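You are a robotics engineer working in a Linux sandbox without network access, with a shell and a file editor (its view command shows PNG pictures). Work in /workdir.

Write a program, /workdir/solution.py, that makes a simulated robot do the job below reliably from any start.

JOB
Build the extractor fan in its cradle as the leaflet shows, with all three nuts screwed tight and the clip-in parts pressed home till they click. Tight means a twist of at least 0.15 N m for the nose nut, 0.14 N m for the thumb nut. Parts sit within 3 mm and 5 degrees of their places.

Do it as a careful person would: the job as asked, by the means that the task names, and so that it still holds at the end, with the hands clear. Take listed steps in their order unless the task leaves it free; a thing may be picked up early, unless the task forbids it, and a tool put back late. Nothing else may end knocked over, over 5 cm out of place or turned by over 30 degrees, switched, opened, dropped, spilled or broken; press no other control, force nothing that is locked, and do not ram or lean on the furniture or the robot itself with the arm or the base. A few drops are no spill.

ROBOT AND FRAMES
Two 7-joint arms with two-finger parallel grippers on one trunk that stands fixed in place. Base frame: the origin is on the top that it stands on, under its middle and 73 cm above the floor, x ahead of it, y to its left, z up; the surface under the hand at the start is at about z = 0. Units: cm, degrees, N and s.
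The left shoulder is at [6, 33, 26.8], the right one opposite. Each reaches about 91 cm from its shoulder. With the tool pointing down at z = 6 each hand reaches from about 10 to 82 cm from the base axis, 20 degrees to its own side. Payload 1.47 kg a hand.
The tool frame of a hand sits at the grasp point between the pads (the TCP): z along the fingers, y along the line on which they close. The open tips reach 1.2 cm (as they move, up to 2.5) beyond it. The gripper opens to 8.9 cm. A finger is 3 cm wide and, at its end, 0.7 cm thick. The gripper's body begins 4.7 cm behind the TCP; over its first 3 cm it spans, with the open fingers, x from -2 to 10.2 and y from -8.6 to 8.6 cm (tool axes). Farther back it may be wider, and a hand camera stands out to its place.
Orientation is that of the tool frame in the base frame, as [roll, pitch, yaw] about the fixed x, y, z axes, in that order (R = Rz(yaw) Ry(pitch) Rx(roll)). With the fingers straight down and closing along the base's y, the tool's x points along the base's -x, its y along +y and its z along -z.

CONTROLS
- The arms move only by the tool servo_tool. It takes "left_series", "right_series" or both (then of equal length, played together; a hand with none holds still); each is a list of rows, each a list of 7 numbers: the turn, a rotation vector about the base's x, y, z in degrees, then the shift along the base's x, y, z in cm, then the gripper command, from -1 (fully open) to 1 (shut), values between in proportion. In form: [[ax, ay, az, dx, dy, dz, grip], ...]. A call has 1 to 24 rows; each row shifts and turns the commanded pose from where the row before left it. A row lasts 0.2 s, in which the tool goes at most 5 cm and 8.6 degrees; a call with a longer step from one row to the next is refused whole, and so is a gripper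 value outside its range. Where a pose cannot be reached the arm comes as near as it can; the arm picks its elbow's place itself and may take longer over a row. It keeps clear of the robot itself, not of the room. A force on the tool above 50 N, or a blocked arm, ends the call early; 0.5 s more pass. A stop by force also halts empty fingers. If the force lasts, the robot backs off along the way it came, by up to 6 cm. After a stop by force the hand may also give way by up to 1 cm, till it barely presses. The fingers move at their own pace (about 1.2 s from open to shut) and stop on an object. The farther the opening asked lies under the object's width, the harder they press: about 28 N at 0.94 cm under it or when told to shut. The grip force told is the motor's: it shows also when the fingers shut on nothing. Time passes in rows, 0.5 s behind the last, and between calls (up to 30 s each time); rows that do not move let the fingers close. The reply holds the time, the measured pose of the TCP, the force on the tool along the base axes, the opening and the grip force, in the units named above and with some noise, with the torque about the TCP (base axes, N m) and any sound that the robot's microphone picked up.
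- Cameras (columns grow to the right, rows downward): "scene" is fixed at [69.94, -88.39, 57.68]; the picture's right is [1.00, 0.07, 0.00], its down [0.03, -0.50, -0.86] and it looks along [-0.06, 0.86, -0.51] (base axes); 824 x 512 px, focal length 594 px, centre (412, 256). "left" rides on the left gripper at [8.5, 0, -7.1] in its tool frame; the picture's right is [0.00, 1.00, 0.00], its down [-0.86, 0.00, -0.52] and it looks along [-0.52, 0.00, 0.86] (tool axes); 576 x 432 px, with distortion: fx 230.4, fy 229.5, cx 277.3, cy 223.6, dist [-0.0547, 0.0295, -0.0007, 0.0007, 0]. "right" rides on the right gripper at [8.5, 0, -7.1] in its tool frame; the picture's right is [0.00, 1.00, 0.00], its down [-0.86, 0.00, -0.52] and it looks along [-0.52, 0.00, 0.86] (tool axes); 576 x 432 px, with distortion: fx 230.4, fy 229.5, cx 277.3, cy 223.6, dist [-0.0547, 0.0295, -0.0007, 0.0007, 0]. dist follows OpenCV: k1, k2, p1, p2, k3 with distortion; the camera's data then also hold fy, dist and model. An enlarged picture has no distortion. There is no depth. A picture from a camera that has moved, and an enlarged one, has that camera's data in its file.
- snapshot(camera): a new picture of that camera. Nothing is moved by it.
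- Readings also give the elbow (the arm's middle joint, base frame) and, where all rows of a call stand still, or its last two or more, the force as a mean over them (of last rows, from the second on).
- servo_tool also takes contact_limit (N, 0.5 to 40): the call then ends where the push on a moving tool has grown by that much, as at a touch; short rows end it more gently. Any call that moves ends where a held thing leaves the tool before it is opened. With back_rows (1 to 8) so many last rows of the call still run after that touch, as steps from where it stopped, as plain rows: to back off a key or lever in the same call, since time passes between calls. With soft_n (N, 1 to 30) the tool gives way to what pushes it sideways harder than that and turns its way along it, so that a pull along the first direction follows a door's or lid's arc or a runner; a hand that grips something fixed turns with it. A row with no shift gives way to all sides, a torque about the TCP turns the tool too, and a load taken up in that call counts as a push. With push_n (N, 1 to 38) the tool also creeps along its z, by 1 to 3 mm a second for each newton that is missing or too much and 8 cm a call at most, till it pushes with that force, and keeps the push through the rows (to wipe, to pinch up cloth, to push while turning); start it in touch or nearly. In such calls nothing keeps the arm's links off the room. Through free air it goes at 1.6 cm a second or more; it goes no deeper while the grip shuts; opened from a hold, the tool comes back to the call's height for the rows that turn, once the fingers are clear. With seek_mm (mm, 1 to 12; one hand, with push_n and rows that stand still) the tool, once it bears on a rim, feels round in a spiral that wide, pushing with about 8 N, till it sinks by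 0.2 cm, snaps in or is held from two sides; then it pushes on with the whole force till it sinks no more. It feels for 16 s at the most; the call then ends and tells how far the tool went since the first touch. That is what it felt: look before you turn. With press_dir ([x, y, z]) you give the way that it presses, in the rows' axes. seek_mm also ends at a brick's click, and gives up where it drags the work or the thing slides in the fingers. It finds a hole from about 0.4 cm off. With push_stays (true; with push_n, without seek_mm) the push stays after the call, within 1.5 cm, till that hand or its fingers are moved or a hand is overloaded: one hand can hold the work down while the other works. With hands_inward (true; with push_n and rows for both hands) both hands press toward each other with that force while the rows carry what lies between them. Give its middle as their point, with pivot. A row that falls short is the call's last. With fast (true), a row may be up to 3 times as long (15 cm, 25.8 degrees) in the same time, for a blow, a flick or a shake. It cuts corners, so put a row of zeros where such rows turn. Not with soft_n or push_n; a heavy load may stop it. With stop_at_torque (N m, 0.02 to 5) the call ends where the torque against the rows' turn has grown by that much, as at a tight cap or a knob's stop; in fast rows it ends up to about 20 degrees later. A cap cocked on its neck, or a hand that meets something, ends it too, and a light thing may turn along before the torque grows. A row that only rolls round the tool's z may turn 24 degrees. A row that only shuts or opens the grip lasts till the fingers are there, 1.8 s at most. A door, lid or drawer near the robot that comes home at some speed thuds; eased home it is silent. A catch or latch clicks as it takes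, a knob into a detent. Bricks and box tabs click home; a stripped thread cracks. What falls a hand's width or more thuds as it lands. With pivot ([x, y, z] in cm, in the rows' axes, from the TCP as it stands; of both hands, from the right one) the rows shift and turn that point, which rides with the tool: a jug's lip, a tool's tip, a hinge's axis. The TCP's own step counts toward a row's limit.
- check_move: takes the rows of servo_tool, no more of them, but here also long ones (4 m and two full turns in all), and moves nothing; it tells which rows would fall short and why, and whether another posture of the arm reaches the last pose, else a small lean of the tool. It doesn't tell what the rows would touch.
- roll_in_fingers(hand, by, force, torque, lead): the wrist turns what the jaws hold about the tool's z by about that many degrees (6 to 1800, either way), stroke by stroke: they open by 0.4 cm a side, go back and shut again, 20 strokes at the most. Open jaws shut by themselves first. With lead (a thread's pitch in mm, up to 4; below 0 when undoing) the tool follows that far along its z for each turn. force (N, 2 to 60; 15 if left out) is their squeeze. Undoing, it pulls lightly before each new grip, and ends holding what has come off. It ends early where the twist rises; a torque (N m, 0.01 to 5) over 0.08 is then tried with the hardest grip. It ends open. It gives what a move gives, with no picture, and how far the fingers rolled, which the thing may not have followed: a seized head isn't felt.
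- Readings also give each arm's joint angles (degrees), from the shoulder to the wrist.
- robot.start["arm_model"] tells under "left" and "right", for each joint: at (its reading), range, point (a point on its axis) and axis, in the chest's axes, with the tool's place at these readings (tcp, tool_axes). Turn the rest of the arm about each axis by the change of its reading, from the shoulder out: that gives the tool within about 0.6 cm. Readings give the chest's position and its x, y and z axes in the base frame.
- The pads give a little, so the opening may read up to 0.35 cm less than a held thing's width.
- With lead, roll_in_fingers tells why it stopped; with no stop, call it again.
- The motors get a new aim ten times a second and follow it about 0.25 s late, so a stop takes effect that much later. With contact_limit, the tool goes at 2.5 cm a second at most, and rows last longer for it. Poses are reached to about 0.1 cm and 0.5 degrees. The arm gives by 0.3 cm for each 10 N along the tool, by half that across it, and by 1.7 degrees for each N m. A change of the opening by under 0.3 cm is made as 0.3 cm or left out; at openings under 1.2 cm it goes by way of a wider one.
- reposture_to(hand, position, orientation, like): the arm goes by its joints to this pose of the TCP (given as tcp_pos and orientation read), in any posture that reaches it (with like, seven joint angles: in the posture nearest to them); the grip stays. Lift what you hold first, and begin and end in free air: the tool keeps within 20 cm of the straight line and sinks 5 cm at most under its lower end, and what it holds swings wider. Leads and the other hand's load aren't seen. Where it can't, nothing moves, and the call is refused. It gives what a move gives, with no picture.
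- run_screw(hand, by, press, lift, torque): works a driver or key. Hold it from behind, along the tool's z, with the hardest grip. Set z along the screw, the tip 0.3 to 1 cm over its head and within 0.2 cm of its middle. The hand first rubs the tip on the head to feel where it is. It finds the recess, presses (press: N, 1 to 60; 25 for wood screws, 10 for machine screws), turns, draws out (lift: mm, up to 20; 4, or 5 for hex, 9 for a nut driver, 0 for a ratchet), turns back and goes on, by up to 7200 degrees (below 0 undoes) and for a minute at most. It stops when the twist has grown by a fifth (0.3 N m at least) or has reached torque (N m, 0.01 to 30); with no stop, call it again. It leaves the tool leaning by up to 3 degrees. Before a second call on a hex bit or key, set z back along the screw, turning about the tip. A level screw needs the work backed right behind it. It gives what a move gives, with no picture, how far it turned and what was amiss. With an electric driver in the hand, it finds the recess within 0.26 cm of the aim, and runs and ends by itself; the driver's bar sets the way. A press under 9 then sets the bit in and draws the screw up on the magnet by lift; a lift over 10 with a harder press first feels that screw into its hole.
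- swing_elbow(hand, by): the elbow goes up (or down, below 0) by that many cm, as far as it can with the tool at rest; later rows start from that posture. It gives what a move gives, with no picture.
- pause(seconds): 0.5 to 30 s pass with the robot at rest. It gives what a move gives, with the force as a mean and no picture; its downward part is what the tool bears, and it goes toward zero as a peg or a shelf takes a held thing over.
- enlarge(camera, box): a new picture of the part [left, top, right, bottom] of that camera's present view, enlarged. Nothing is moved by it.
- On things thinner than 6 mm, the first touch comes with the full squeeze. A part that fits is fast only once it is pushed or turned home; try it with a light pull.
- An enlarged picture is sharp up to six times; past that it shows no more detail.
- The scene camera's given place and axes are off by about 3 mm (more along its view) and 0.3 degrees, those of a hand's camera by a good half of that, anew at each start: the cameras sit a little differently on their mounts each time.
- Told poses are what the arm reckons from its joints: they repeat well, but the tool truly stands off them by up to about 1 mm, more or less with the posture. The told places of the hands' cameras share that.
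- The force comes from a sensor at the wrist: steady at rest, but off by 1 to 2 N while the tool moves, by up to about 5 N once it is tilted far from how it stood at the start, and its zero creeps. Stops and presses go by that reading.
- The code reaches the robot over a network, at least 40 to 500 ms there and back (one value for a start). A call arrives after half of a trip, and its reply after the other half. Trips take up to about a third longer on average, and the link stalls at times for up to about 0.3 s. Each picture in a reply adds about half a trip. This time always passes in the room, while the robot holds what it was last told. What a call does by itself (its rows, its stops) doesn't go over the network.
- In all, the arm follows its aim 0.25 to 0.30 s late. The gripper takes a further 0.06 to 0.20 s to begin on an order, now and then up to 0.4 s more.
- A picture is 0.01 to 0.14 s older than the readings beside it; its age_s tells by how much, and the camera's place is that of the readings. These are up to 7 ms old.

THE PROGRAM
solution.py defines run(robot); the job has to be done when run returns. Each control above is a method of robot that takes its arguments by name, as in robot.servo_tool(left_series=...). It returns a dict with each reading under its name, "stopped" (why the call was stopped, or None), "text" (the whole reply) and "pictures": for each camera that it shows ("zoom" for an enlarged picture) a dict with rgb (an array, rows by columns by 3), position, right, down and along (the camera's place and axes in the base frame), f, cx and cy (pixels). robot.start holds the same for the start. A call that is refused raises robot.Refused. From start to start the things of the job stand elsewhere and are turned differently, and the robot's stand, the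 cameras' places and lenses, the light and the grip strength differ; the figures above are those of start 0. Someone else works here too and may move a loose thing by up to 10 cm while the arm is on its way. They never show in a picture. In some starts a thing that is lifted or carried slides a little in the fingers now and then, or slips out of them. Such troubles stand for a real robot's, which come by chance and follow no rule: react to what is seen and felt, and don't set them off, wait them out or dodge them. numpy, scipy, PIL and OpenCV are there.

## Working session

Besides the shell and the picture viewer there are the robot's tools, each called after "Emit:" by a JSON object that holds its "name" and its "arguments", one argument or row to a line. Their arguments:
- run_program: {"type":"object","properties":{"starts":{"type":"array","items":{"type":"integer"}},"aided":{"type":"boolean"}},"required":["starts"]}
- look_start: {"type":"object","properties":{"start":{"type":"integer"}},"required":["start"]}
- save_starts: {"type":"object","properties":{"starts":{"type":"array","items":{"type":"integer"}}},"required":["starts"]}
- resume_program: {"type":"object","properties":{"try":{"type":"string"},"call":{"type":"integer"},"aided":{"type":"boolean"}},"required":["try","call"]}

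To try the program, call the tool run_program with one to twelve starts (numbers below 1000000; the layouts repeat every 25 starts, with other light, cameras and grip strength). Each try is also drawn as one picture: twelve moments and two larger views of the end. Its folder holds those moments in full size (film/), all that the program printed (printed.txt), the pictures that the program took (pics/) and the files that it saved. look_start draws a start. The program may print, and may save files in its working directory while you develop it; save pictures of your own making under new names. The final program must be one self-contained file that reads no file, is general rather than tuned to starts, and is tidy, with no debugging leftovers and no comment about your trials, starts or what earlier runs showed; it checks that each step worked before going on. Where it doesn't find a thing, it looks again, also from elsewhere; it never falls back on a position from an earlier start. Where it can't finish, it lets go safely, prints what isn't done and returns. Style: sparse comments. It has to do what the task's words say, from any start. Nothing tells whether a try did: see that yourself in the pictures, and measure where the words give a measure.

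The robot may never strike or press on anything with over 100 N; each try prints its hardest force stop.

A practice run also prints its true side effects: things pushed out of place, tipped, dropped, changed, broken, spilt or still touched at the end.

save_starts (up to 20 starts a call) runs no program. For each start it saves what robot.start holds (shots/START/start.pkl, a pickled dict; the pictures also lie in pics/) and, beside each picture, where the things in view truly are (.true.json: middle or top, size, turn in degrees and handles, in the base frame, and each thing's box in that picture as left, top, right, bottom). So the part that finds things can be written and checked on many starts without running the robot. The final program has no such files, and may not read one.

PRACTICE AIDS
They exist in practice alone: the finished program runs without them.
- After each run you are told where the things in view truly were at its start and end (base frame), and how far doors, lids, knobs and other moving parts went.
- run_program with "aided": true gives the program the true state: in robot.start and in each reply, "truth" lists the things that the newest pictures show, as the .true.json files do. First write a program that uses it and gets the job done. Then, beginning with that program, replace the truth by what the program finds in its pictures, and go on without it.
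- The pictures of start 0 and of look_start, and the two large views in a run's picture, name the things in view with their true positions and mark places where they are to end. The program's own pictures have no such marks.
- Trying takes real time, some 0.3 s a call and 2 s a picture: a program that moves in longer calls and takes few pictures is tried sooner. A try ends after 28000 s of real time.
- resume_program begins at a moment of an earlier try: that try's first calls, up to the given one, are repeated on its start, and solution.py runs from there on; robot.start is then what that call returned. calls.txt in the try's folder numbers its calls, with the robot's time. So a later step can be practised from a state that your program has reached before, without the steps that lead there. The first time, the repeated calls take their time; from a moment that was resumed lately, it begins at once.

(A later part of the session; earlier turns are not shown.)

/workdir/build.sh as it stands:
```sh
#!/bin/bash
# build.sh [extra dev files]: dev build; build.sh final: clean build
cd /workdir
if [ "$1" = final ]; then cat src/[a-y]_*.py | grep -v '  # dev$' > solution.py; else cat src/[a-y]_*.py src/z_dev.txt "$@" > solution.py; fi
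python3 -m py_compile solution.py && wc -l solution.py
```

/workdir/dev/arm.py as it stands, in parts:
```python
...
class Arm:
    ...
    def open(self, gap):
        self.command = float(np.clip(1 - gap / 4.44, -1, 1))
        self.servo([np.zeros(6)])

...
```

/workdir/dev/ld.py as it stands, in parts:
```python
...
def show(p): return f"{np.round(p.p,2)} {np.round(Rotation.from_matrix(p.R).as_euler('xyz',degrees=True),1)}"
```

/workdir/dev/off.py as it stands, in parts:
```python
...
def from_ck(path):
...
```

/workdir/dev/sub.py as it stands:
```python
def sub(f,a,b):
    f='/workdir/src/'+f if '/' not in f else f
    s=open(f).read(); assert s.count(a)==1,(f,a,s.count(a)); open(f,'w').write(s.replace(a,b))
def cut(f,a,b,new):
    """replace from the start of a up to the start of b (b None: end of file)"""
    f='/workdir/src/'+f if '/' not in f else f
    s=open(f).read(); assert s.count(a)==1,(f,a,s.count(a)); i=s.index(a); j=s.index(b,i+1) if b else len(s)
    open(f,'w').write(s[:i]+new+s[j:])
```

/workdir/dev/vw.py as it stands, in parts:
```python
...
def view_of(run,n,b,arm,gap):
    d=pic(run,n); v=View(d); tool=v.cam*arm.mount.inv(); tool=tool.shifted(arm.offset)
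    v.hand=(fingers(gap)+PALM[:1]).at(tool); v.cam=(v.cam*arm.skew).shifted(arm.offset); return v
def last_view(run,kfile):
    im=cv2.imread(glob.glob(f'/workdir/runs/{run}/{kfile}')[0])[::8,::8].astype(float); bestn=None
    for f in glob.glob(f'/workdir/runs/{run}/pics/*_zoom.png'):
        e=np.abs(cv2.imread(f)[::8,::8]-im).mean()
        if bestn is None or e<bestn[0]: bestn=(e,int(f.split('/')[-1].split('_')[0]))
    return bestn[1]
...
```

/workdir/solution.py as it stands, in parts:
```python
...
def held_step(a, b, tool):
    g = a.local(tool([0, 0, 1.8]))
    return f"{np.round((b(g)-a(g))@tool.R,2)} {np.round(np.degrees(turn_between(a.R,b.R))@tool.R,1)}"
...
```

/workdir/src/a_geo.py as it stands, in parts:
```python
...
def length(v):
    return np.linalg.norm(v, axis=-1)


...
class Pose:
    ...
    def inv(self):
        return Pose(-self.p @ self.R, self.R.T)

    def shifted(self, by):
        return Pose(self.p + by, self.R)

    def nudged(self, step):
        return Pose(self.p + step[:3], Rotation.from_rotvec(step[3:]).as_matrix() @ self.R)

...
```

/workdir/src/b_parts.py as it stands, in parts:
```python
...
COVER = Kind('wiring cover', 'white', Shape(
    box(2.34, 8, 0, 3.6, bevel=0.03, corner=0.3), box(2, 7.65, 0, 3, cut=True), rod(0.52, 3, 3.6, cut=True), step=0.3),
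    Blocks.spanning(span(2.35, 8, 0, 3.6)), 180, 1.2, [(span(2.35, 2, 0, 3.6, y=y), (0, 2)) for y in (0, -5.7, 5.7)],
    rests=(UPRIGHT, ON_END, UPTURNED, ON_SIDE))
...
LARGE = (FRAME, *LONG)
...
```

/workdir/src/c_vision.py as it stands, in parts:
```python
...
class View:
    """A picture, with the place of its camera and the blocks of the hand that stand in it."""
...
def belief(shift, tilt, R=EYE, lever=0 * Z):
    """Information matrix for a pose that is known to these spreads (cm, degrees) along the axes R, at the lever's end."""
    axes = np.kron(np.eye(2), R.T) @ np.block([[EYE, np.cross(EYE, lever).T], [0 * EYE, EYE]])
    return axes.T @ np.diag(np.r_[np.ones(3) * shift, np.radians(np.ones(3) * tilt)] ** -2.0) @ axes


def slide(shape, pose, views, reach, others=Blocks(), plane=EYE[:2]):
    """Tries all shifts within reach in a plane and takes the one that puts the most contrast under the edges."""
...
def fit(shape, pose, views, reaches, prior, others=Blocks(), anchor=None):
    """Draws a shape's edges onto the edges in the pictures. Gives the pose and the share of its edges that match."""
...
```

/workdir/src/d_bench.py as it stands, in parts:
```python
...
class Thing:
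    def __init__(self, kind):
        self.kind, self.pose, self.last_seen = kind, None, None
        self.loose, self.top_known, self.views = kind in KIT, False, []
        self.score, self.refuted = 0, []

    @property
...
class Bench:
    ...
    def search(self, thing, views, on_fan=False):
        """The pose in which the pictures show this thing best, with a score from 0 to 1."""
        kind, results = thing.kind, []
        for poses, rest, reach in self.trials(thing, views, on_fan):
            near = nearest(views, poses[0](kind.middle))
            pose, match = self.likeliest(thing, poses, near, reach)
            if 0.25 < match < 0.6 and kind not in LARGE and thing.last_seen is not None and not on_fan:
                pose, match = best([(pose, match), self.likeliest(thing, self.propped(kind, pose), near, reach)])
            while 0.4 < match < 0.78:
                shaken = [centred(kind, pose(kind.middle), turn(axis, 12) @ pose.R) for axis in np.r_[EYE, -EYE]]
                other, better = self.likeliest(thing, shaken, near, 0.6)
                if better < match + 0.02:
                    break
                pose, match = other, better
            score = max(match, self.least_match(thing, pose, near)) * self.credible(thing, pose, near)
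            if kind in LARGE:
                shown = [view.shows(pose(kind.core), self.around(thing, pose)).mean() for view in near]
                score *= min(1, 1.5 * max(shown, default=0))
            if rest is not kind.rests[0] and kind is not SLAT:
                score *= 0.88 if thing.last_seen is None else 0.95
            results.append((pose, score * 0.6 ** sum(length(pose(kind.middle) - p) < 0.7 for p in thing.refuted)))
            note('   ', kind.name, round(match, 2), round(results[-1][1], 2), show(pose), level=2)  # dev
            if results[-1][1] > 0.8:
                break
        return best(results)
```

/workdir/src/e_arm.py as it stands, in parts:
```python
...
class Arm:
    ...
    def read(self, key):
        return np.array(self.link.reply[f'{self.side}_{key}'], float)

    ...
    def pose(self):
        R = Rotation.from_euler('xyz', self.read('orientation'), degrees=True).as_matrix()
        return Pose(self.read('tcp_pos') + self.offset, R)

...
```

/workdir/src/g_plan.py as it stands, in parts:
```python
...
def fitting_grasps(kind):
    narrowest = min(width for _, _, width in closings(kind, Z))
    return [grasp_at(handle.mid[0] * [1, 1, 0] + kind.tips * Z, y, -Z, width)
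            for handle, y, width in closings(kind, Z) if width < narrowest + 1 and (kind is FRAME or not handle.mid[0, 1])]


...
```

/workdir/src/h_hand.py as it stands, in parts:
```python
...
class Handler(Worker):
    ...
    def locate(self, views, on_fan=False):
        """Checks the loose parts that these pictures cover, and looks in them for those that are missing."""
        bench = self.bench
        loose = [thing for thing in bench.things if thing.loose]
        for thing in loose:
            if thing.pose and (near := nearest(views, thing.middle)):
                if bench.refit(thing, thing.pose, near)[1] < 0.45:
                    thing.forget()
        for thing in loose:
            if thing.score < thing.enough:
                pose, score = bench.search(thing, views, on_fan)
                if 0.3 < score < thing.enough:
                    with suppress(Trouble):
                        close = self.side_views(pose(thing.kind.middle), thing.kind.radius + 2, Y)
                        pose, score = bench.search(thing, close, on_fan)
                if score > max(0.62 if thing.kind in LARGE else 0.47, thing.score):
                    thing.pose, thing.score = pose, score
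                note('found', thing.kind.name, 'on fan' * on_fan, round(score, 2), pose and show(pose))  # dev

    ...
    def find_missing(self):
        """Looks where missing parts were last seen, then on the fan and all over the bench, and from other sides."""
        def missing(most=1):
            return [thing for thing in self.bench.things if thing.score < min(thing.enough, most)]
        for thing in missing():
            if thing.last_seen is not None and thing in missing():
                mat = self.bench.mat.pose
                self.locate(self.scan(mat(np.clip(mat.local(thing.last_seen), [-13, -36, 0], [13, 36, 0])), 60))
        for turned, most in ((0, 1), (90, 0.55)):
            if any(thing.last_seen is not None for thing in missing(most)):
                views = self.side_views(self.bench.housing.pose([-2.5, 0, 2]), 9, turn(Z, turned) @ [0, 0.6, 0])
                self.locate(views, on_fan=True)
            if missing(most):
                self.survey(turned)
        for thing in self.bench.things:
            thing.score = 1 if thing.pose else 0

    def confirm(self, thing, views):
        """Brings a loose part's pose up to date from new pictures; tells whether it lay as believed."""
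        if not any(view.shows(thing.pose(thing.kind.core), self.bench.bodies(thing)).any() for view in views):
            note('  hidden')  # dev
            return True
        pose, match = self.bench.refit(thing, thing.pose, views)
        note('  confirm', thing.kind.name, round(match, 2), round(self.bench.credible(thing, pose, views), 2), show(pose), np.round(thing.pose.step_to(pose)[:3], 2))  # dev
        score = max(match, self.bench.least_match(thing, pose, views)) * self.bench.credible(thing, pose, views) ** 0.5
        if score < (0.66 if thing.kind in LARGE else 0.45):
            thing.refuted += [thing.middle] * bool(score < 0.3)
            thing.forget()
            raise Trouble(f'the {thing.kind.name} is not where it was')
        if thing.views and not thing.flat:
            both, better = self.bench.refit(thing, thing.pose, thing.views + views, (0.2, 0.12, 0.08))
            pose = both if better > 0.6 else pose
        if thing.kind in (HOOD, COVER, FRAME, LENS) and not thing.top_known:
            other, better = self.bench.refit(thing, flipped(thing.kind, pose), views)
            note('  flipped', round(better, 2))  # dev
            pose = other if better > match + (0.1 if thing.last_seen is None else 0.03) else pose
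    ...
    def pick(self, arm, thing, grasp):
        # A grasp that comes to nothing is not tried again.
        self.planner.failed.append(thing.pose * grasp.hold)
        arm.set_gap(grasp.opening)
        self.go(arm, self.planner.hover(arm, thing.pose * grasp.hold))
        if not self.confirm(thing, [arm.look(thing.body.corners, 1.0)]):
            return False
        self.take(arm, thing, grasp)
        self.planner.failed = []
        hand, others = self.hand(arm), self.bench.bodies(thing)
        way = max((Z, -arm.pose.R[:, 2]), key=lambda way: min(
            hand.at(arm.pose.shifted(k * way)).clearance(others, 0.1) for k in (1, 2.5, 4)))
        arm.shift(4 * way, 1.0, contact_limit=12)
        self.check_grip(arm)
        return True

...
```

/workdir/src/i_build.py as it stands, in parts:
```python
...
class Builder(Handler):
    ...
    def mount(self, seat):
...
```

```bash
cd /workdir; cat > /tmp/p.py <<'E'
exec(open('/workdir/dev/sub.py').read())
sub('d_bench.py','''        self.score, self.refuted = 0, []
''','''        self.least_score = 0.62 if kind in LARGE else 0.47
        self.score, self.vain_finds = 0, []
''')
sub('d_bench.py','''            results.append((pose, score * 0.6 ** sum(length(pose(kind.middle) - p) < 0.7 for p in thing.refuted)))
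''','''            in_vain = sum(length(pose(kind.middle) - middle) < 0.7 for middle in thing.vain_finds)
            results.append((pose, score - max(score - thing.least_score, 0) * (1 - 0.65 ** in_vain)))
''')
sub('h_hand.py','''            thing.refuted += [thing.middle] * bool(score < 0.3)
''','')
sub('h_hand.py',"if score > max(0.62 if thing.kind in LARGE else 0.47, thing.score):","if score > max(thing.least_score, thing.score):")
sub('h_hand.py','''        for thing in self.bench.things:
            thing.score = 1 if thing.pose else 0
''','''        for thing in self.bench.things:
            if thing.pose and thing.score < 1:
                # A find counts as vain until the jaws have had the part.
                thing.score, thing.vain_finds = 1, thing.vain_finds + [thing.middle]
''')
sub('h_hand.py','''        self.planner.failed = []
        hand, others''','''        self.planner.failed, thing.vain_finds = [], []
        hand, others''')
E
python3 /tmp/p.py; ./build.sh; sed -n '/^class Thing/,/^def nearest/p;/def trials/,$p' src/d_bench.py; sed -n '/def locate/,/def inspect/p' src/h_hand.py; echo '{"resume":"/workdir/runs/044_start68/ck08.pkl","stop":10}' > dev/cfg.json
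```

```text
2041 solution.py
class Thing:
    def __init__(self, kind):
        self.kind, self.pose, self.last_seen = kind, None, None
        self.loose, self.top_known, self.views = kind in KIT, False, []
        self.least_score = 0.62 if kind in LARGE else 0.47
        self.score, self.vain_finds = 0, []

    @property
    def body(self):
        return self.kind.body.at(self.pose)

    @property
    def middle(self):
        return self.pose(self.kind.middle)

    @property
    def flat(self):
        up = np.abs(self.pose.R[2])
        return up.max() > 0.997 or self.kind.round and up[2] < 0.07

    @property
    def enough(self):
        """The score from which a find needs no further look."""
        return 0.62 if self.last_seen is None and self.kind not in LARGE else 0.72

    def forget(self):
        self.last_seen = self.middle if self.pose else self.last_seen
        self.pose, self.top_known, self.views, self.score = None, False, [], 0


def nearest(views, point):
    def trials(self, thing, views, on_fan):
        """Sets of poses to fit from, each with its rest and how far off it may be."""
        kind, middles = thing.kind, [self.housing.pose([-2.5, 0, 2])] * on_fan
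        for rest, middle, yaw, yaws in () if on_fan and kind in LARGE else self.sightings(thing, views, on_fan):
            middles.append(middle)
            yield self.guesses(kind, rest, middle, yaw, yaws), rest, min(kind.radius / 2, 2)
        for seat in SEATS if on_fan else ():
            if seat.kind is kind and not self.base(seat).loose:
                yield [self.base(seat).pose * seat.pose.shifted(rise * Z) for rise in (0, 0.5, 1)], UPRIGHT, 0.6
        if kind in LARGE and thing.last_seen is not None and middles and (near := nearest(views, middles[0])):
            for rest in kind.rests[:1 + (kind in LONG)]:
                yield sweep(kind, rest, near, middles[0] + 2.5 * Z, self.bodies(thing)), rest, 0.6

    def search(self, thing, views, on_fan=False):
        """The pose in which the pictures show this thing best, with a score from 0 to 1."""
        kind, results = thing.kind, []
        for poses, rest, reach in self.trials(thing, views, on_fan):
            near = nearest(views, poses[0](kind.middle))
            pose, match = self.likeliest(thing, poses, near, reach)
            if 0.25 < match < 0.6 and kind not in LARGE and thing.last_seen is not None and not on_fan:
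                pose, match = best([(pose, match), self.likeliest(thing, self.propped(kind, pose), near, reach)])
            while 0.4 < match < 0.78:
                shaken = [centred(kind, pose(kind.middle), turn(axis, 12) @ pose.R) for axis in np.r_[EYE, -EYE]]
                other, better = self.likeliest(thing, shaken, near, 0.6)
                if better < match + 0.02:
                    break
                pose, match = other, better
            score = max(match, self.least_match(thing, pose, near)) * self.credible(thing, pose, near)
            if kind in LARGE:
                shown = [view.shows(pose(kind.core), self.around(thing, pose)).mean() for view in near]
                score *= min(1, 1.5 * max(shown, default=0))
            if rest is not kind.rests[0] and kind is not SLAT:
                score *= 0.88 if thing.last_seen is None else 0.95
            in_vain = sum(length(pose(kind.middle) - middle) < 0.7 for middle in thing.vain_finds)
            results.append((pose, score - max(score - thing.least_score, 0) * (1 - 0.65 ** in_vain)))
            note('   ', kind.name, round(match, 2), round(results[-1][1], 2), show(pose), level=2)  # dev
            if results[-1][1] > 0.8:
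                break
        return best(results)
    def locate(self, views, on_fan=False):
        """Checks the loose parts that these pictures cover, and looks in them for those that are missing."""
        bench = self.bench
        loose = [thing for thing in bench.things if thing.loose]
        for thing in loose:
            if thing.pose and (near := nearest(views, thing.middle)):
                if bench.refit(thing, thing.pose, near)[1] < 0.45:
                    thing.forget()
        for thing in loose:
            if thing.score < thing.enough:
                pose, score = bench.search(thing, views, on_fan)
                if 0.3 < score < thing.enough:
                    with suppress(Trouble):
                        close = self.side_views(pose(thing.kind.middle), thing.kind.radius + 2, Y)
                        pose, score = bench.search(thing, close, on_fan)
                if score > max(thing.least_score, thing.score):
                    thing.pose, thing.score = pose, score
                note('found', thing.kind.name, 'on fan' * on_fan, round(score, 2), pose and show(pose))  # dev

    def survey(self, turned=0):
        views = [view for cell in self.cells() for view in self.scan(cell, turned)]
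        if not turned:
            self.bench.find_clutter(views)
            for arm in self.arms:
                arm.mind(self.bench.clutter)
        self.locate(views)

    def find_missing(self):
        """Looks where missing parts were last seen, then on the fan and all over the bench, and from other sides."""
        def missing(most=1):
            return [thing for thing in self.bench.things if thing.score < min(thing.enough, most)]
        for thing in missing():
            if thing.last_seen is not None and thing in missing():
                mat = self.bench.mat.pose
                self.locate(self.scan(mat(np.clip(mat.local(thing.last_seen), [-13, -36, 0], [13, 36, 0])), 60))
        for turned, most in ((0, 1), (90, 0.55)):
            if any(thing.last_seen is not None for thing in missing(most)):
                views = self.side_views(self.bench.housing.pose([-2.5, 0, 2]), 9, turn(Z, turned) @ [0, 0.6, 0])
                self.locate(views, on_fan=True)
            if missing(most):
                self.survey(turned)
        for thing in self.bench.things:
            if thing.pose and thing.score < 1:
                # A find counts as vain until the jaws have had the part.
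                thing.score, thing.vain_finds = 1, thing.vain_finds + [thing.middle]

    def confirm(self, thing, views):
        """Brings a loose part's pose up to date from new pictures; tells whether it lay as believed."""
        if not any(view.shows(thing.pose(thing.kind.core), self.bench.bodies(thing)).any() for view in views):
            note('  hidden')  # dev
            return True
        pose, match = self.bench.refit(thing, thing.pose, views)
        note('  confirm', thing.kind.name, round(match, 2), round(self.bench.credible(thing, pose, views), 2), show(pose), np.round(thing.pose.step_to(pose)[:3], 2))  # dev
        score = max(match, self.bench.least_match(thing, pose, views)) * self.bench.credible(thing, pose, views) ** 0.5
        if score < (0.66 if thing.kind in LARGE else 0.45):
            thing.forget()
            raise Trouble(f'the {thing.kind.name} is not where it was')
        if thing.views and not thing.flat:
            both, better = self.bench.refit(thing, thing.pose, thing.views + views, (0.2, 0.12, 0.08))
            pose = both if better > 0.6 else pose
        if thing.kind in (HOOD, COVER, FRAME, LENS) and not thing.top_known:
            other, better = self.bench.refit(thing, flipped(thing.kind, pose), views)
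            note('  flipped', round(better, 2))  # dev
            pose = other if better > match + (0.1 if thing.last_seen is None else 0.03) else pose
            thing.top_known = abs(better - match) > 0.1
        same = length(pose(thing.kind.middle) - thing.middle) < 0.5 and angle(pose.R[2], thing.pose.R[2]) < 8
        thing.pose = pose
        if thing.kind in MARKED:
            end = sum(marked_end(thing.kind, pose, view, self.bench.bodies(thing)) for view in views)
            note('  top', end)  # dev
            if end < 0:
                thing.pose = flipped(thing.kind, pose)
            thing.top_known |= end != 0
            return same and end >= 0
        if thing.kind is SLAT and pose.R[2, 2] < -0.1 and not thing.top_known:
            thing.pose = flipped(SLAT, pose)
        return same

    def inspect(self, thing):
```

Emit:
{"name": "resume_program", "arguments": {
  "try": "044_start68",
  "call": 560,
  "aided": true
}}

```text
start 68: the program ran to its end; ended at 1196 s after 150 calls; force stops 0; side effects: none; picture: runs/046_start68/film.png
truly, at the start (base frame, cm): fan motor middle [74.7, 5.7, 1.8], turned 121.0 degrees; impeller middle [43.8, 11.5, 2.6], turned 90.0 degrees; front frame middle [49.2, -26.1, 3.4], turned 5.0 degrees; motor hood middle [54.8, 16.0, 2.2], turned 90.0 degrees; nose nut middle [70.7, -10.2, 1.0], turned -155.0 degrees; terminal block middle [54.9, -43.0, 2.0], turned 89.0 degrees; capacitor middle [46.7, -44.5, 2.1], turned 35.0 degrees; timer module middle [60.6, -38.5, 1.8], turned -27.0 degrees; wiring cover middle [66.6, -26.7, 3.0], turned -129.0 degrees; pilot lens middle [45.1, -40.1, 2.0], turned 162.0 degrees; thumb nut middle [63.3, 12.0, 2.1], turned 90.0 degrees; thumb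 nut middle [63.3, 17.2, 2.1], turned 90.0 degrees; grille slat middle [62.3, 27.5, 2.0], turned 90.0 degrees; grille slat middle [57.9, 31.2, 1.7], turned -96.0 degrees; grille slat middle [53.3, 27.5, 2.0], turned 90.0 degrees; grille slat middle [48.8, 27.5, 2.0], turned 90.0 degrees
truly, at the end (base frame, cm): impeller middle [55.2, -7.4, 6.9], turned 17.0 degrees; front frame middle [55.3, -7.4, 9.3], turned -90.0 degrees; motor hood middle [55.3, -7.5, 4.3], turned -91.0 degrees; nose nut middle [55.3, -7.5, 9.2], turned 154.0 degrees; wiring cover middle [44.7, -7.5, 8.9], turned 90.0 degrees; pilot lens middle [45.1, -40.1, 2.0], turned 162.0 degrees; thumb nut middle [48.3, -0.6, 12.4], turned 47.0 degrees; thumb nut middle [63.3, 17.2, 2.1], turned 90.0 degrees; grille slat middle [62.3, 27.5, 2.0], turned 90.0 degrees; grille slat middle [57.9, 31.2, 1.7], turned -96.0 degrees; grille slat middle [53.3, 27.5, 2.0], turned 90.0 degrees; grille slat middle [48.8, 27.5, 2.0], turned 90.0 degrees; grille slat middle [44.3, 27.5, 2.0], turned 90.0 degrees; small yellow t-shirt middle [24.3, -47.9, 2.8], its own corners (two of the hem, then the upper outer ends) [[30.6, -49.7, 0.2], [27.7, -41.0, 0.2], [24.7, -38.3, 0.1], [28.7, -56.1, 0.1]], the middle of its top edge [14.3, -45.8, 0.2], 20% lying open
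Stopped: dev stop. Not fitted: thumb nut, pilot lens, slat, slat, slat, slat, slat
```

```bash
cd /workdir; cut -c1-150 runs/046_start68/log.txt | grep -v stroke | head -40
```

```text
== step 8 front frame call 547 t=907
t=907 front frame right slack 0.6 lean 0 -> None
  confirm front frame 0.1 0.27 [ 49.09 -26.16   1.25] [ 1.9 -0.8 95.8] [-0.1  -0.03  0.  ]
TROUBLE the front frame is not where it was
found front frame  0.03 [ 56.44 -24.66   1.21] [  0.    0.  -92.8]
found front frame on fan 0.94 [55.85 -9.88 10.23] [ -3.  -19.8  -1.2]
  confirm front frame 0.93 1.0 [55.85 -9.89 10.22] [ -3.  -19.7  -1.2] [ 0.   -0.02 -0.01]
  flipped 0.84
t=953 front frame right slack 0.6 lean 20 -> [ 60.32 -32.5    1.2 ] [ 0.   0.  -1.7]
  confirm front frame 0.97 1.0 [55.83 -9.87 10.17] [ -3.  -19.7  -1.2] [-0.03  0.02 -0.04]
  flipped 0.87
  took front frame right 2.2 2.2
  hold 0.94 [-0.04  0.03  0.  ] [-0.   0.1 -0.1] | slid 0.94 [-0.03  0.03  0.01] [ 0.1  0.1 -0.2]
  down [ 0.02 -0.01  0.01]
  confirm front frame 0.97 1.0 [ 60.37 -32.49   1.2 ] [ 0.  -0.1 -1.8] [ 0.02  0.02 -0.01]
  flipped 0.88
t=983 front frame right slack 0.6 lean 0 -> None
  confirm front frame 0.96 1.0 [ 60.41 -32.56   1.22] [-0.  -0.  -1.8] [ 0.04 -0.07  0.02]
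  flipped 0.86
  took front frame right 1.8 1.8
  hold 0.92 [ 0.15  0.02 -0.  ] [-0.1  0.3 -0. ] | slid 0.88 [0.07 0.05 0.06] [-0.3  0.1 -0.3]
  base 0.91 [ 0.01  0.   -0.01] [ 0.04 -0.04  0.03]
  lowered 0.01 of 5.4 [0.01 0.02] [-0.8 -0.3  2.3] [-0.2  -0.09 -0.07]
  verify 0.81 [0.05 0.07 0.02] [0.1 0.1 0.3] TRUE [55.4, -7.4, 9.3] yaw -90.0 tilt 0
== step 9 thumb nut call 605 t=1024
t=1024 thumb nut left slack 0.6 lean 0 -> None
  confirm thumb nut 0.81 1.0 [63.31 11.96  1.2 ] [ 0.  -0.  -0.1] [-0.04  0.   -0.02]
  took thumb nut left 2.09 2.04
  hold 0.7 [-0.09  0.   -0.  ] [0.  0.1 0. ] | slid 0.74 [ 0.    0.   -0.12] [-0.   1.6 -0. ]
  base 0.82 [-0.    0.03  0.04] [ 0.02 -0.01  0.22]
  lowered 0.44 of 1.15 [-0.07 -0.01] [-0.2  0.1  0.3] [ 0.   -0.04  0.02]
    stopped: roll_in_fingers the twist at the wrist rose to the torque asked for
  roll [ 0.15 -0.04 -0.09] the twist at the wrist rose to the torque asked for
  verify 0.83 [ 0.   -0.03 -0.  ] [ 1.3 -0.5 -0. ] TRUE [48.3, -0.6, 12.4] yaw 47.0 tilt 0
== step 10 thumb nut call 695 t=1194
```

```bash
cd /workdir; cat > dev/t27.py <<'E'
exec(open('/workdir/dev/t25.py').read().split("\nif __name__")[0])
run='044_start60'; b=from_ck(run+'/ck07.pkl'); arm=b.arms[1]
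for k in ('k035*','k037*','k048*'):
    n=last_view(run,k); v=view_of(run,n,b,arm,4.68)
    tool=(View(pic(run,n)).cam*arm.mount.inv()).shifted(arm.offset)
    g=fitting_grasps(COVER)[0]; believed=tool*g.hold.inv(); axes=tool.R.T; lever=tool([0,0,1.8])-believed.p; shape=COVER.shape
    print(k,show(tool))
    slack=belief([0.02,0.1,0.5],[1.5,5,1],tool.R,lever); free=belief([0.3,0.1,0.5],[1.5,5,1],tool.R,lever)
    for name,pr in (('slack',slack),('free',free)):
      for dx in (0,) if name=='slack' else (-0.4,0,0.4):
        for a in (0,-0.07,0.07,-0.15,0.15):
            spin=a*axes[1]; start=believed.nudged(np.r_[np.cross(lever,spin)-0.5*Z+dx*axes[0],spin])
            start=slide(shape,start,[v],0.9,plane=np.array([0.15*axes[1],Z]))
            p,m=fit(shape,start,[v],(0.3,0.2,0.15,0.1,0.06),pr)
            if m>0.8: print('  ',name,dx,a,round(m,2),held_step(believed,p,tool))
E
python3 dev/t27.py
```

```text
k035* [ 39.8  -12.63  14.86] [180.   -0.2  90. ]
   slack 0 0 0.88 [0.   0.01 0.3 ] [-0.  -0.   0.2]
   slack 0 -0.07 0.88 [-0.    0.01  0.32] [-0.1 -0.1  0.2]
   slack 0 0.07 0.89 [-0.    0.01  0.31] [-0.1 -0.1  0.2]
   free -0.4 -0.07 0.88 [-0.    0.01  0.3 ] [-0.  -0.   0.2]
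   free 0 0 0.88 [0.01 0.01 0.29] [-0.  -0.   0.2]
   free 0 0.07 0.87 [0.01 0.01 0.3 ] [-0.  -0.   0.2]
   free 0 -0.15 0.81 [ 0.23 -0.    0.36] [-0.  -1.3  0.1]
   free 0.4 -0.07 0.84 [0.26 0.01 0.3 ] [ 0.1 -0.8  0.2]
k037* [ 39.93 -12.89  12.2 ] [179.8  -0.3  90.3]
   free -0.4 -0.07 0.82 [-0.02  0.01  0.23] [ 0.1 -0.3  0.2]
   free 0 0 0.82 [-0.02  0.01  0.23] [ 0.1 -0.3  0.2]
   free 0 0.07 0.82 [-0.02  0.01  0.23] [ 0.  -0.3  0.2]
   free 0 0.15 0.81 [-0.04  0.03  0.29] [-0.4 -0.2  0.2]
k048* [ 39.79 -12.59  14.8 ] [179.8   0.3  89.8]
   free -0.4 0 0.91 [-0.18  0.02 -0.09] [-0.3  1.9  0.1]
   free -0.4 -0.07 0.82 [-0.24 -0.03 -0.12] [0.  0.7 0.6]
   free -0.4 0.07 0.91 [-0.18  0.02 -0.09] [-0.1  2.   0.1]
```

```bash
cd /workdir && echo '{}' > dev/cfg.json && ls && wc -l src/* && cat build.sh && cat src/z_dev.txt && nproc && cat dev/t9.py dev/t10.py
```

```text
__pycache__
build.sh
dev
pics
runs
shots
show_truth.py
solution.py
src
start0
   220 src/a_geo.py
   140 src/b_parts.py
   210 src/c_vision.py
   261 src/d_bench.py
   223 src/e_arm.py
   123 src/f_job.py
   262 src/g_plan.py
   217 src/h_hand.py
   322 src/i_build.py
    63 src/z_dev.txt
  2041 total
#!/bin/bash
# build.sh [extra dev files]: dev build; build.sh final: clean build
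cd /workdir
if [ "$1" = final ]; then cat src/[a-y]_*.py | grep -v '  # dev$' > solution.py; else cat src/[a-y]_*.py src/z_dev.txt "$@" > solution.py; fi
python3 -m py_compile solution.py && wc -l solution.py


# ---- dev hooks
import pickle, time, sys, os, json
np.set_printoptions(precision=2, suppress=True, linewidth=170)
CFG = json.load(open('/workdir/dev/cfg.json')) if os.path.exists('/workdir/dev/cfg.json') else {}
import warnings; warnings.filterwarnings('ignore', 'Gimbal')
def show(p): return f"{np.round(p.p,2)} {np.round(Rotation.from_matrix(p.R).as_euler('xyz',degrees=True),1)}"
LOG = open('log.txt', 'w'); CALLS = [0]; KEPT = [0]
def note(*a, level=1):
    if level <= 1: print(*a, file=LOG, flush=True)
def note_call(name, arguments, reply, heard):
    CALLS[0] += 1
    s = reply.get('stopped')
    if s and name != 'enlarge' and 'as much as was asked' not in s and 'amount asked' not in s: note('    stopped:', name, s[:130])
    if heard: note('   ', heard)
def held_step(a, b, tool):
    g = a.local(tool([0, 0, 1.8]))
    return f"{np.round((b(g)-a(g))@tool.R,2)} {np.round(np.degrees(turn_between(a.R,b.R))@tool.R,1)}"
def keep(view, what, kind, pose, others=Blocks()):
    im = view.image.astype(np.uint8)[:, :, ::-1].copy()
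    P, N, d, _, w = view.edges(kind.shape, pose, 0.08, others)
    for p, ww in zip(view.project(P), w):
        cv2.circle(im, (int(round(p[0]*16)), int(round(p[1]*16))), 20, (0, 255, 0) if ww > 0.4 else (0, 0, 255), -1, cv2.LINE_AA, 4)
    KEPT[0] += 1; cv2.imwrite(f'k{KEPT[0]:03d}_{what}_{kind.name.split()[-1]}.jpg', im, [1, 80])
    LOG.write(f'  [k{KEPT[0]}]\n') if CFG.get('marks') else 0
def pack(v): return dict(rgb=v.image.astype(np.uint8), position=v.cam.p, right=v.cam.R[:,0], down=v.cam.R[:,1], along=v.cam.R[:,2], f=v.f[0], fy=v.f[1], cx=v.centre[0]+.5, cy=v.centre[1]+.5, hand=(v.hand.mid, v.hand.half, v.hand.axes))
def checkpoint(b):
    P = lambda p: p and (p.p, p.R)
    B = lambda k: (k.mid, k.half, k.axes)
    start = b.link.robot.start
    state = dict(n=SEATS.index(b.todo[0]), calls=CALLS[0], housing=P(b.bench.housing.pose), clutter=B(b.bench.clutter),
                 things=[(P(t.pose), t.loose, t.top_known) for t in b.bench.things],
                 arms=[(a.offset, P(a.skew), a.command) for a in b.arms],
                 start=FIRST[0] or {k: v for k, v in start.items()})
    pickle.dump(state, open(f"ck{state['n']:02d}.pkl", 'wb'))
    note(f"== step {state['n']} {b.todo[0].kind.name} call {CALLS[0]} t={b.link.reply['time_s']:.0f}")
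    if state['n'] >= CFG.get('stop', 99): raise Trouble('dev stop')
FIRST = [None]
_Builder = Builder
def Builder(robot):
    return _Builder(robot) if robot.start['time_s'] < 1 else robot
def resumed(b):
    if isinstance(b, _Builder):
        if 'only' in CFG: b.todo = [SEATS[i] for i in CFG['only']]
        return b
    robot = b; state = pickle.load(open(CFG['resume'], 'rb'))
    class Proxy:
        start = state['start']
        def __getattr__(self, k): return getattr(robot, k)
    b = _Builder(Proxy()); FIRST[0] = state['start']; CALLS[0] = state['calls']
    b.link.reply = {**state['start'], **robot.start}
    b.link.call('pause', seconds=0.5)
    b.bench.housing.pose = Pose(*state['housing']); b.bench.mat.pose = b.bench.housing.pose * MAT_UNDER_HOUSING
    b.bench.clutter = Blocks(*state['clutter'])
    for t, (p, loose, top) in zip(b.bench.things, state['things']): t.pose, t.loose, t.top_known, t.score = p and Pose(*p), loose, top, float(bool(p))
    for a, (o, s, c) in zip(b.arms, state['arms']): a.offset, a.skew, a.command = o, Pose(*s), c
    for a in b.arms: a.mind(b.bench.clutter)
    b.planner = Planner(b.bench, b.arms); b.todo = [SEATS[i] for i in CFG.get('only', range(len(SEATS))) if i >= state['n']]
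    return b
def true_state(reply, thing):
    T = [t for t in reply.get('truth') or [] if length(np.array(t['centre']) - thing.middle) < 2.5 and thing.kind.name.split()[-1] in t['name']]
    return ' '.join(f"TRUE {t['centre']} yaw {t['yaw']} tilt {t['tilt']}" for t in sorted(T, key=lambda t: length(np.array(t['centre']) - thing.middle))[:1])
2
exec(open('/workdir/dev/off.py').read())
import glob
def plan(path):
    b=from_ck(path); P=b.planner; B=b.bench; out=[]
    for seat in SEATS:
        t0=time.time(); ths=[t for t in B.things if t.kind is seat.kind and t.loose and t.pose]
        if not ths: out.append('MISSING '+seat.kind.name); continue
        th=min(ths,key=lambda t:(t.pose.tilt//10,t.middle[0]*(-1 if seat.pose.p[0]>6 else 1)))
        if seat.kind is COVER:
            for t in B.things:
                if t.loose and t.pose and t.kind not in (COVER,FRAME) and P.hemmed_in(t):
                    m=P.aside(t,P.taken); out.append(f'early {t.kind.name} {m and np.round(m[3].p)}')
                    if m: t.pose=m[3]
        if th.kind in MARKED and FLIP: th.pose=flipped(th.kind,th.pose)
        line=''
        for k in range(6):
            m=P.next_move(th,seat)
            if m is None: line+=' STUCK'; break
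            t,arm,g,place=m; tool=t.pose*g.hold
            line+=f" {arm.side[0]}{'' if t is th else '['+t.kind.name+']'}{angle(tool.R[:,2],-Z):.0f}{'*' if g.slack<.5 else ''}{'!' if P.margin<.1 else ''}{'' if any(abs(g.width-w)<.02 for _,_,w in closings(t.kind,t.pose.R[2])) else 'SKEW'}"
            if place is None: break
            t.pose=place
        th.pose=B.base(seat).pose*seat.pose; th.loose=False
        dt=time.time()-t0
        if line.count(' ')>(2 if th.kind in MARKED else 1) or dt>4 or any(c in line for c in '*![S'): out.append(f'{seat.kind.name[:5]}{line}'+(f' ({dt:.0f}s)' if dt>4 else ''))
    return f'{path[4:11]}: '+' | '.join(out)
FLIP='-f' in sys.argv
if __name__=='__main__':
    from multiprocessing import Pool
    cv2.setNumThreads(1)
    with Pool(2) as p:
        for r in p.imap(plan,sorted(f[len('/workdir/runs/'):] for f in glob.glob('/workdir/runs/03[2]_start*/ck00.pkl'))): print(r,flush=True)
exec(open('/workdir/dev/vw2.py').read().split("\nif __name__")[0])
import warnings; warnings.simplefilter('ignore')
def one(run):
    b=from_ck(run+'/ck00.pkl'); B=b.bench
    N=sorted(int(f.split('/')[-1].split('_')[0]) for f in glob.glob(f'/workdir/runs/{run}/pics/*_zoom.json'))
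    V=views_of(run,b,N[8],N[19]); old=[t.pose for t in B.things]; c0=B.clutter; out=[]
    for t in B.things: t.pose=None
    B.find_clutter(V); out.append(f'{len(V)} leaflet moved {np.round(B.clutter.mid[0]-c0.mid[0],2)} {angle(B.clutter.axes[0][1],c0.axes[0][1]):.0f} cloth {len(B.clutter.mid)-2}/{len(c0.mid)-2}')
    for t in B.things:
        p,sc=B.search(t,V); t.pose=p if sc>.55 else None
        d=min([length(o(t.kind.middle)-p(t.kind.middle)) for o,u in zip(old,B.things) if o and u.kind is t.kind and p] or [99])
        if sc<.68 or d>.4: out.append(f'{t.kind.name} {sc:.2f} d={d:.1f} {p and show(p)}')
    pickle.dump([t.pose and (t.pose.p,t.pose.R) for t in B.things],open(f'/workdir/dev/sv_{run}.pkl','wb'))
    return run+' '+' | '.join(out)
if __name__=='__main__':
    from multiprocessing import Pool
    cv2.setNumThreads(1)
    with Pool(2) as p:
        for r in p.imap(one,sorted(f.split('/')[-2] for a in sys.argv[1:] for f in glob.glob(f'/workdir/runs/{a}*/ck00.pkl'))): print(r,flush=True)
```

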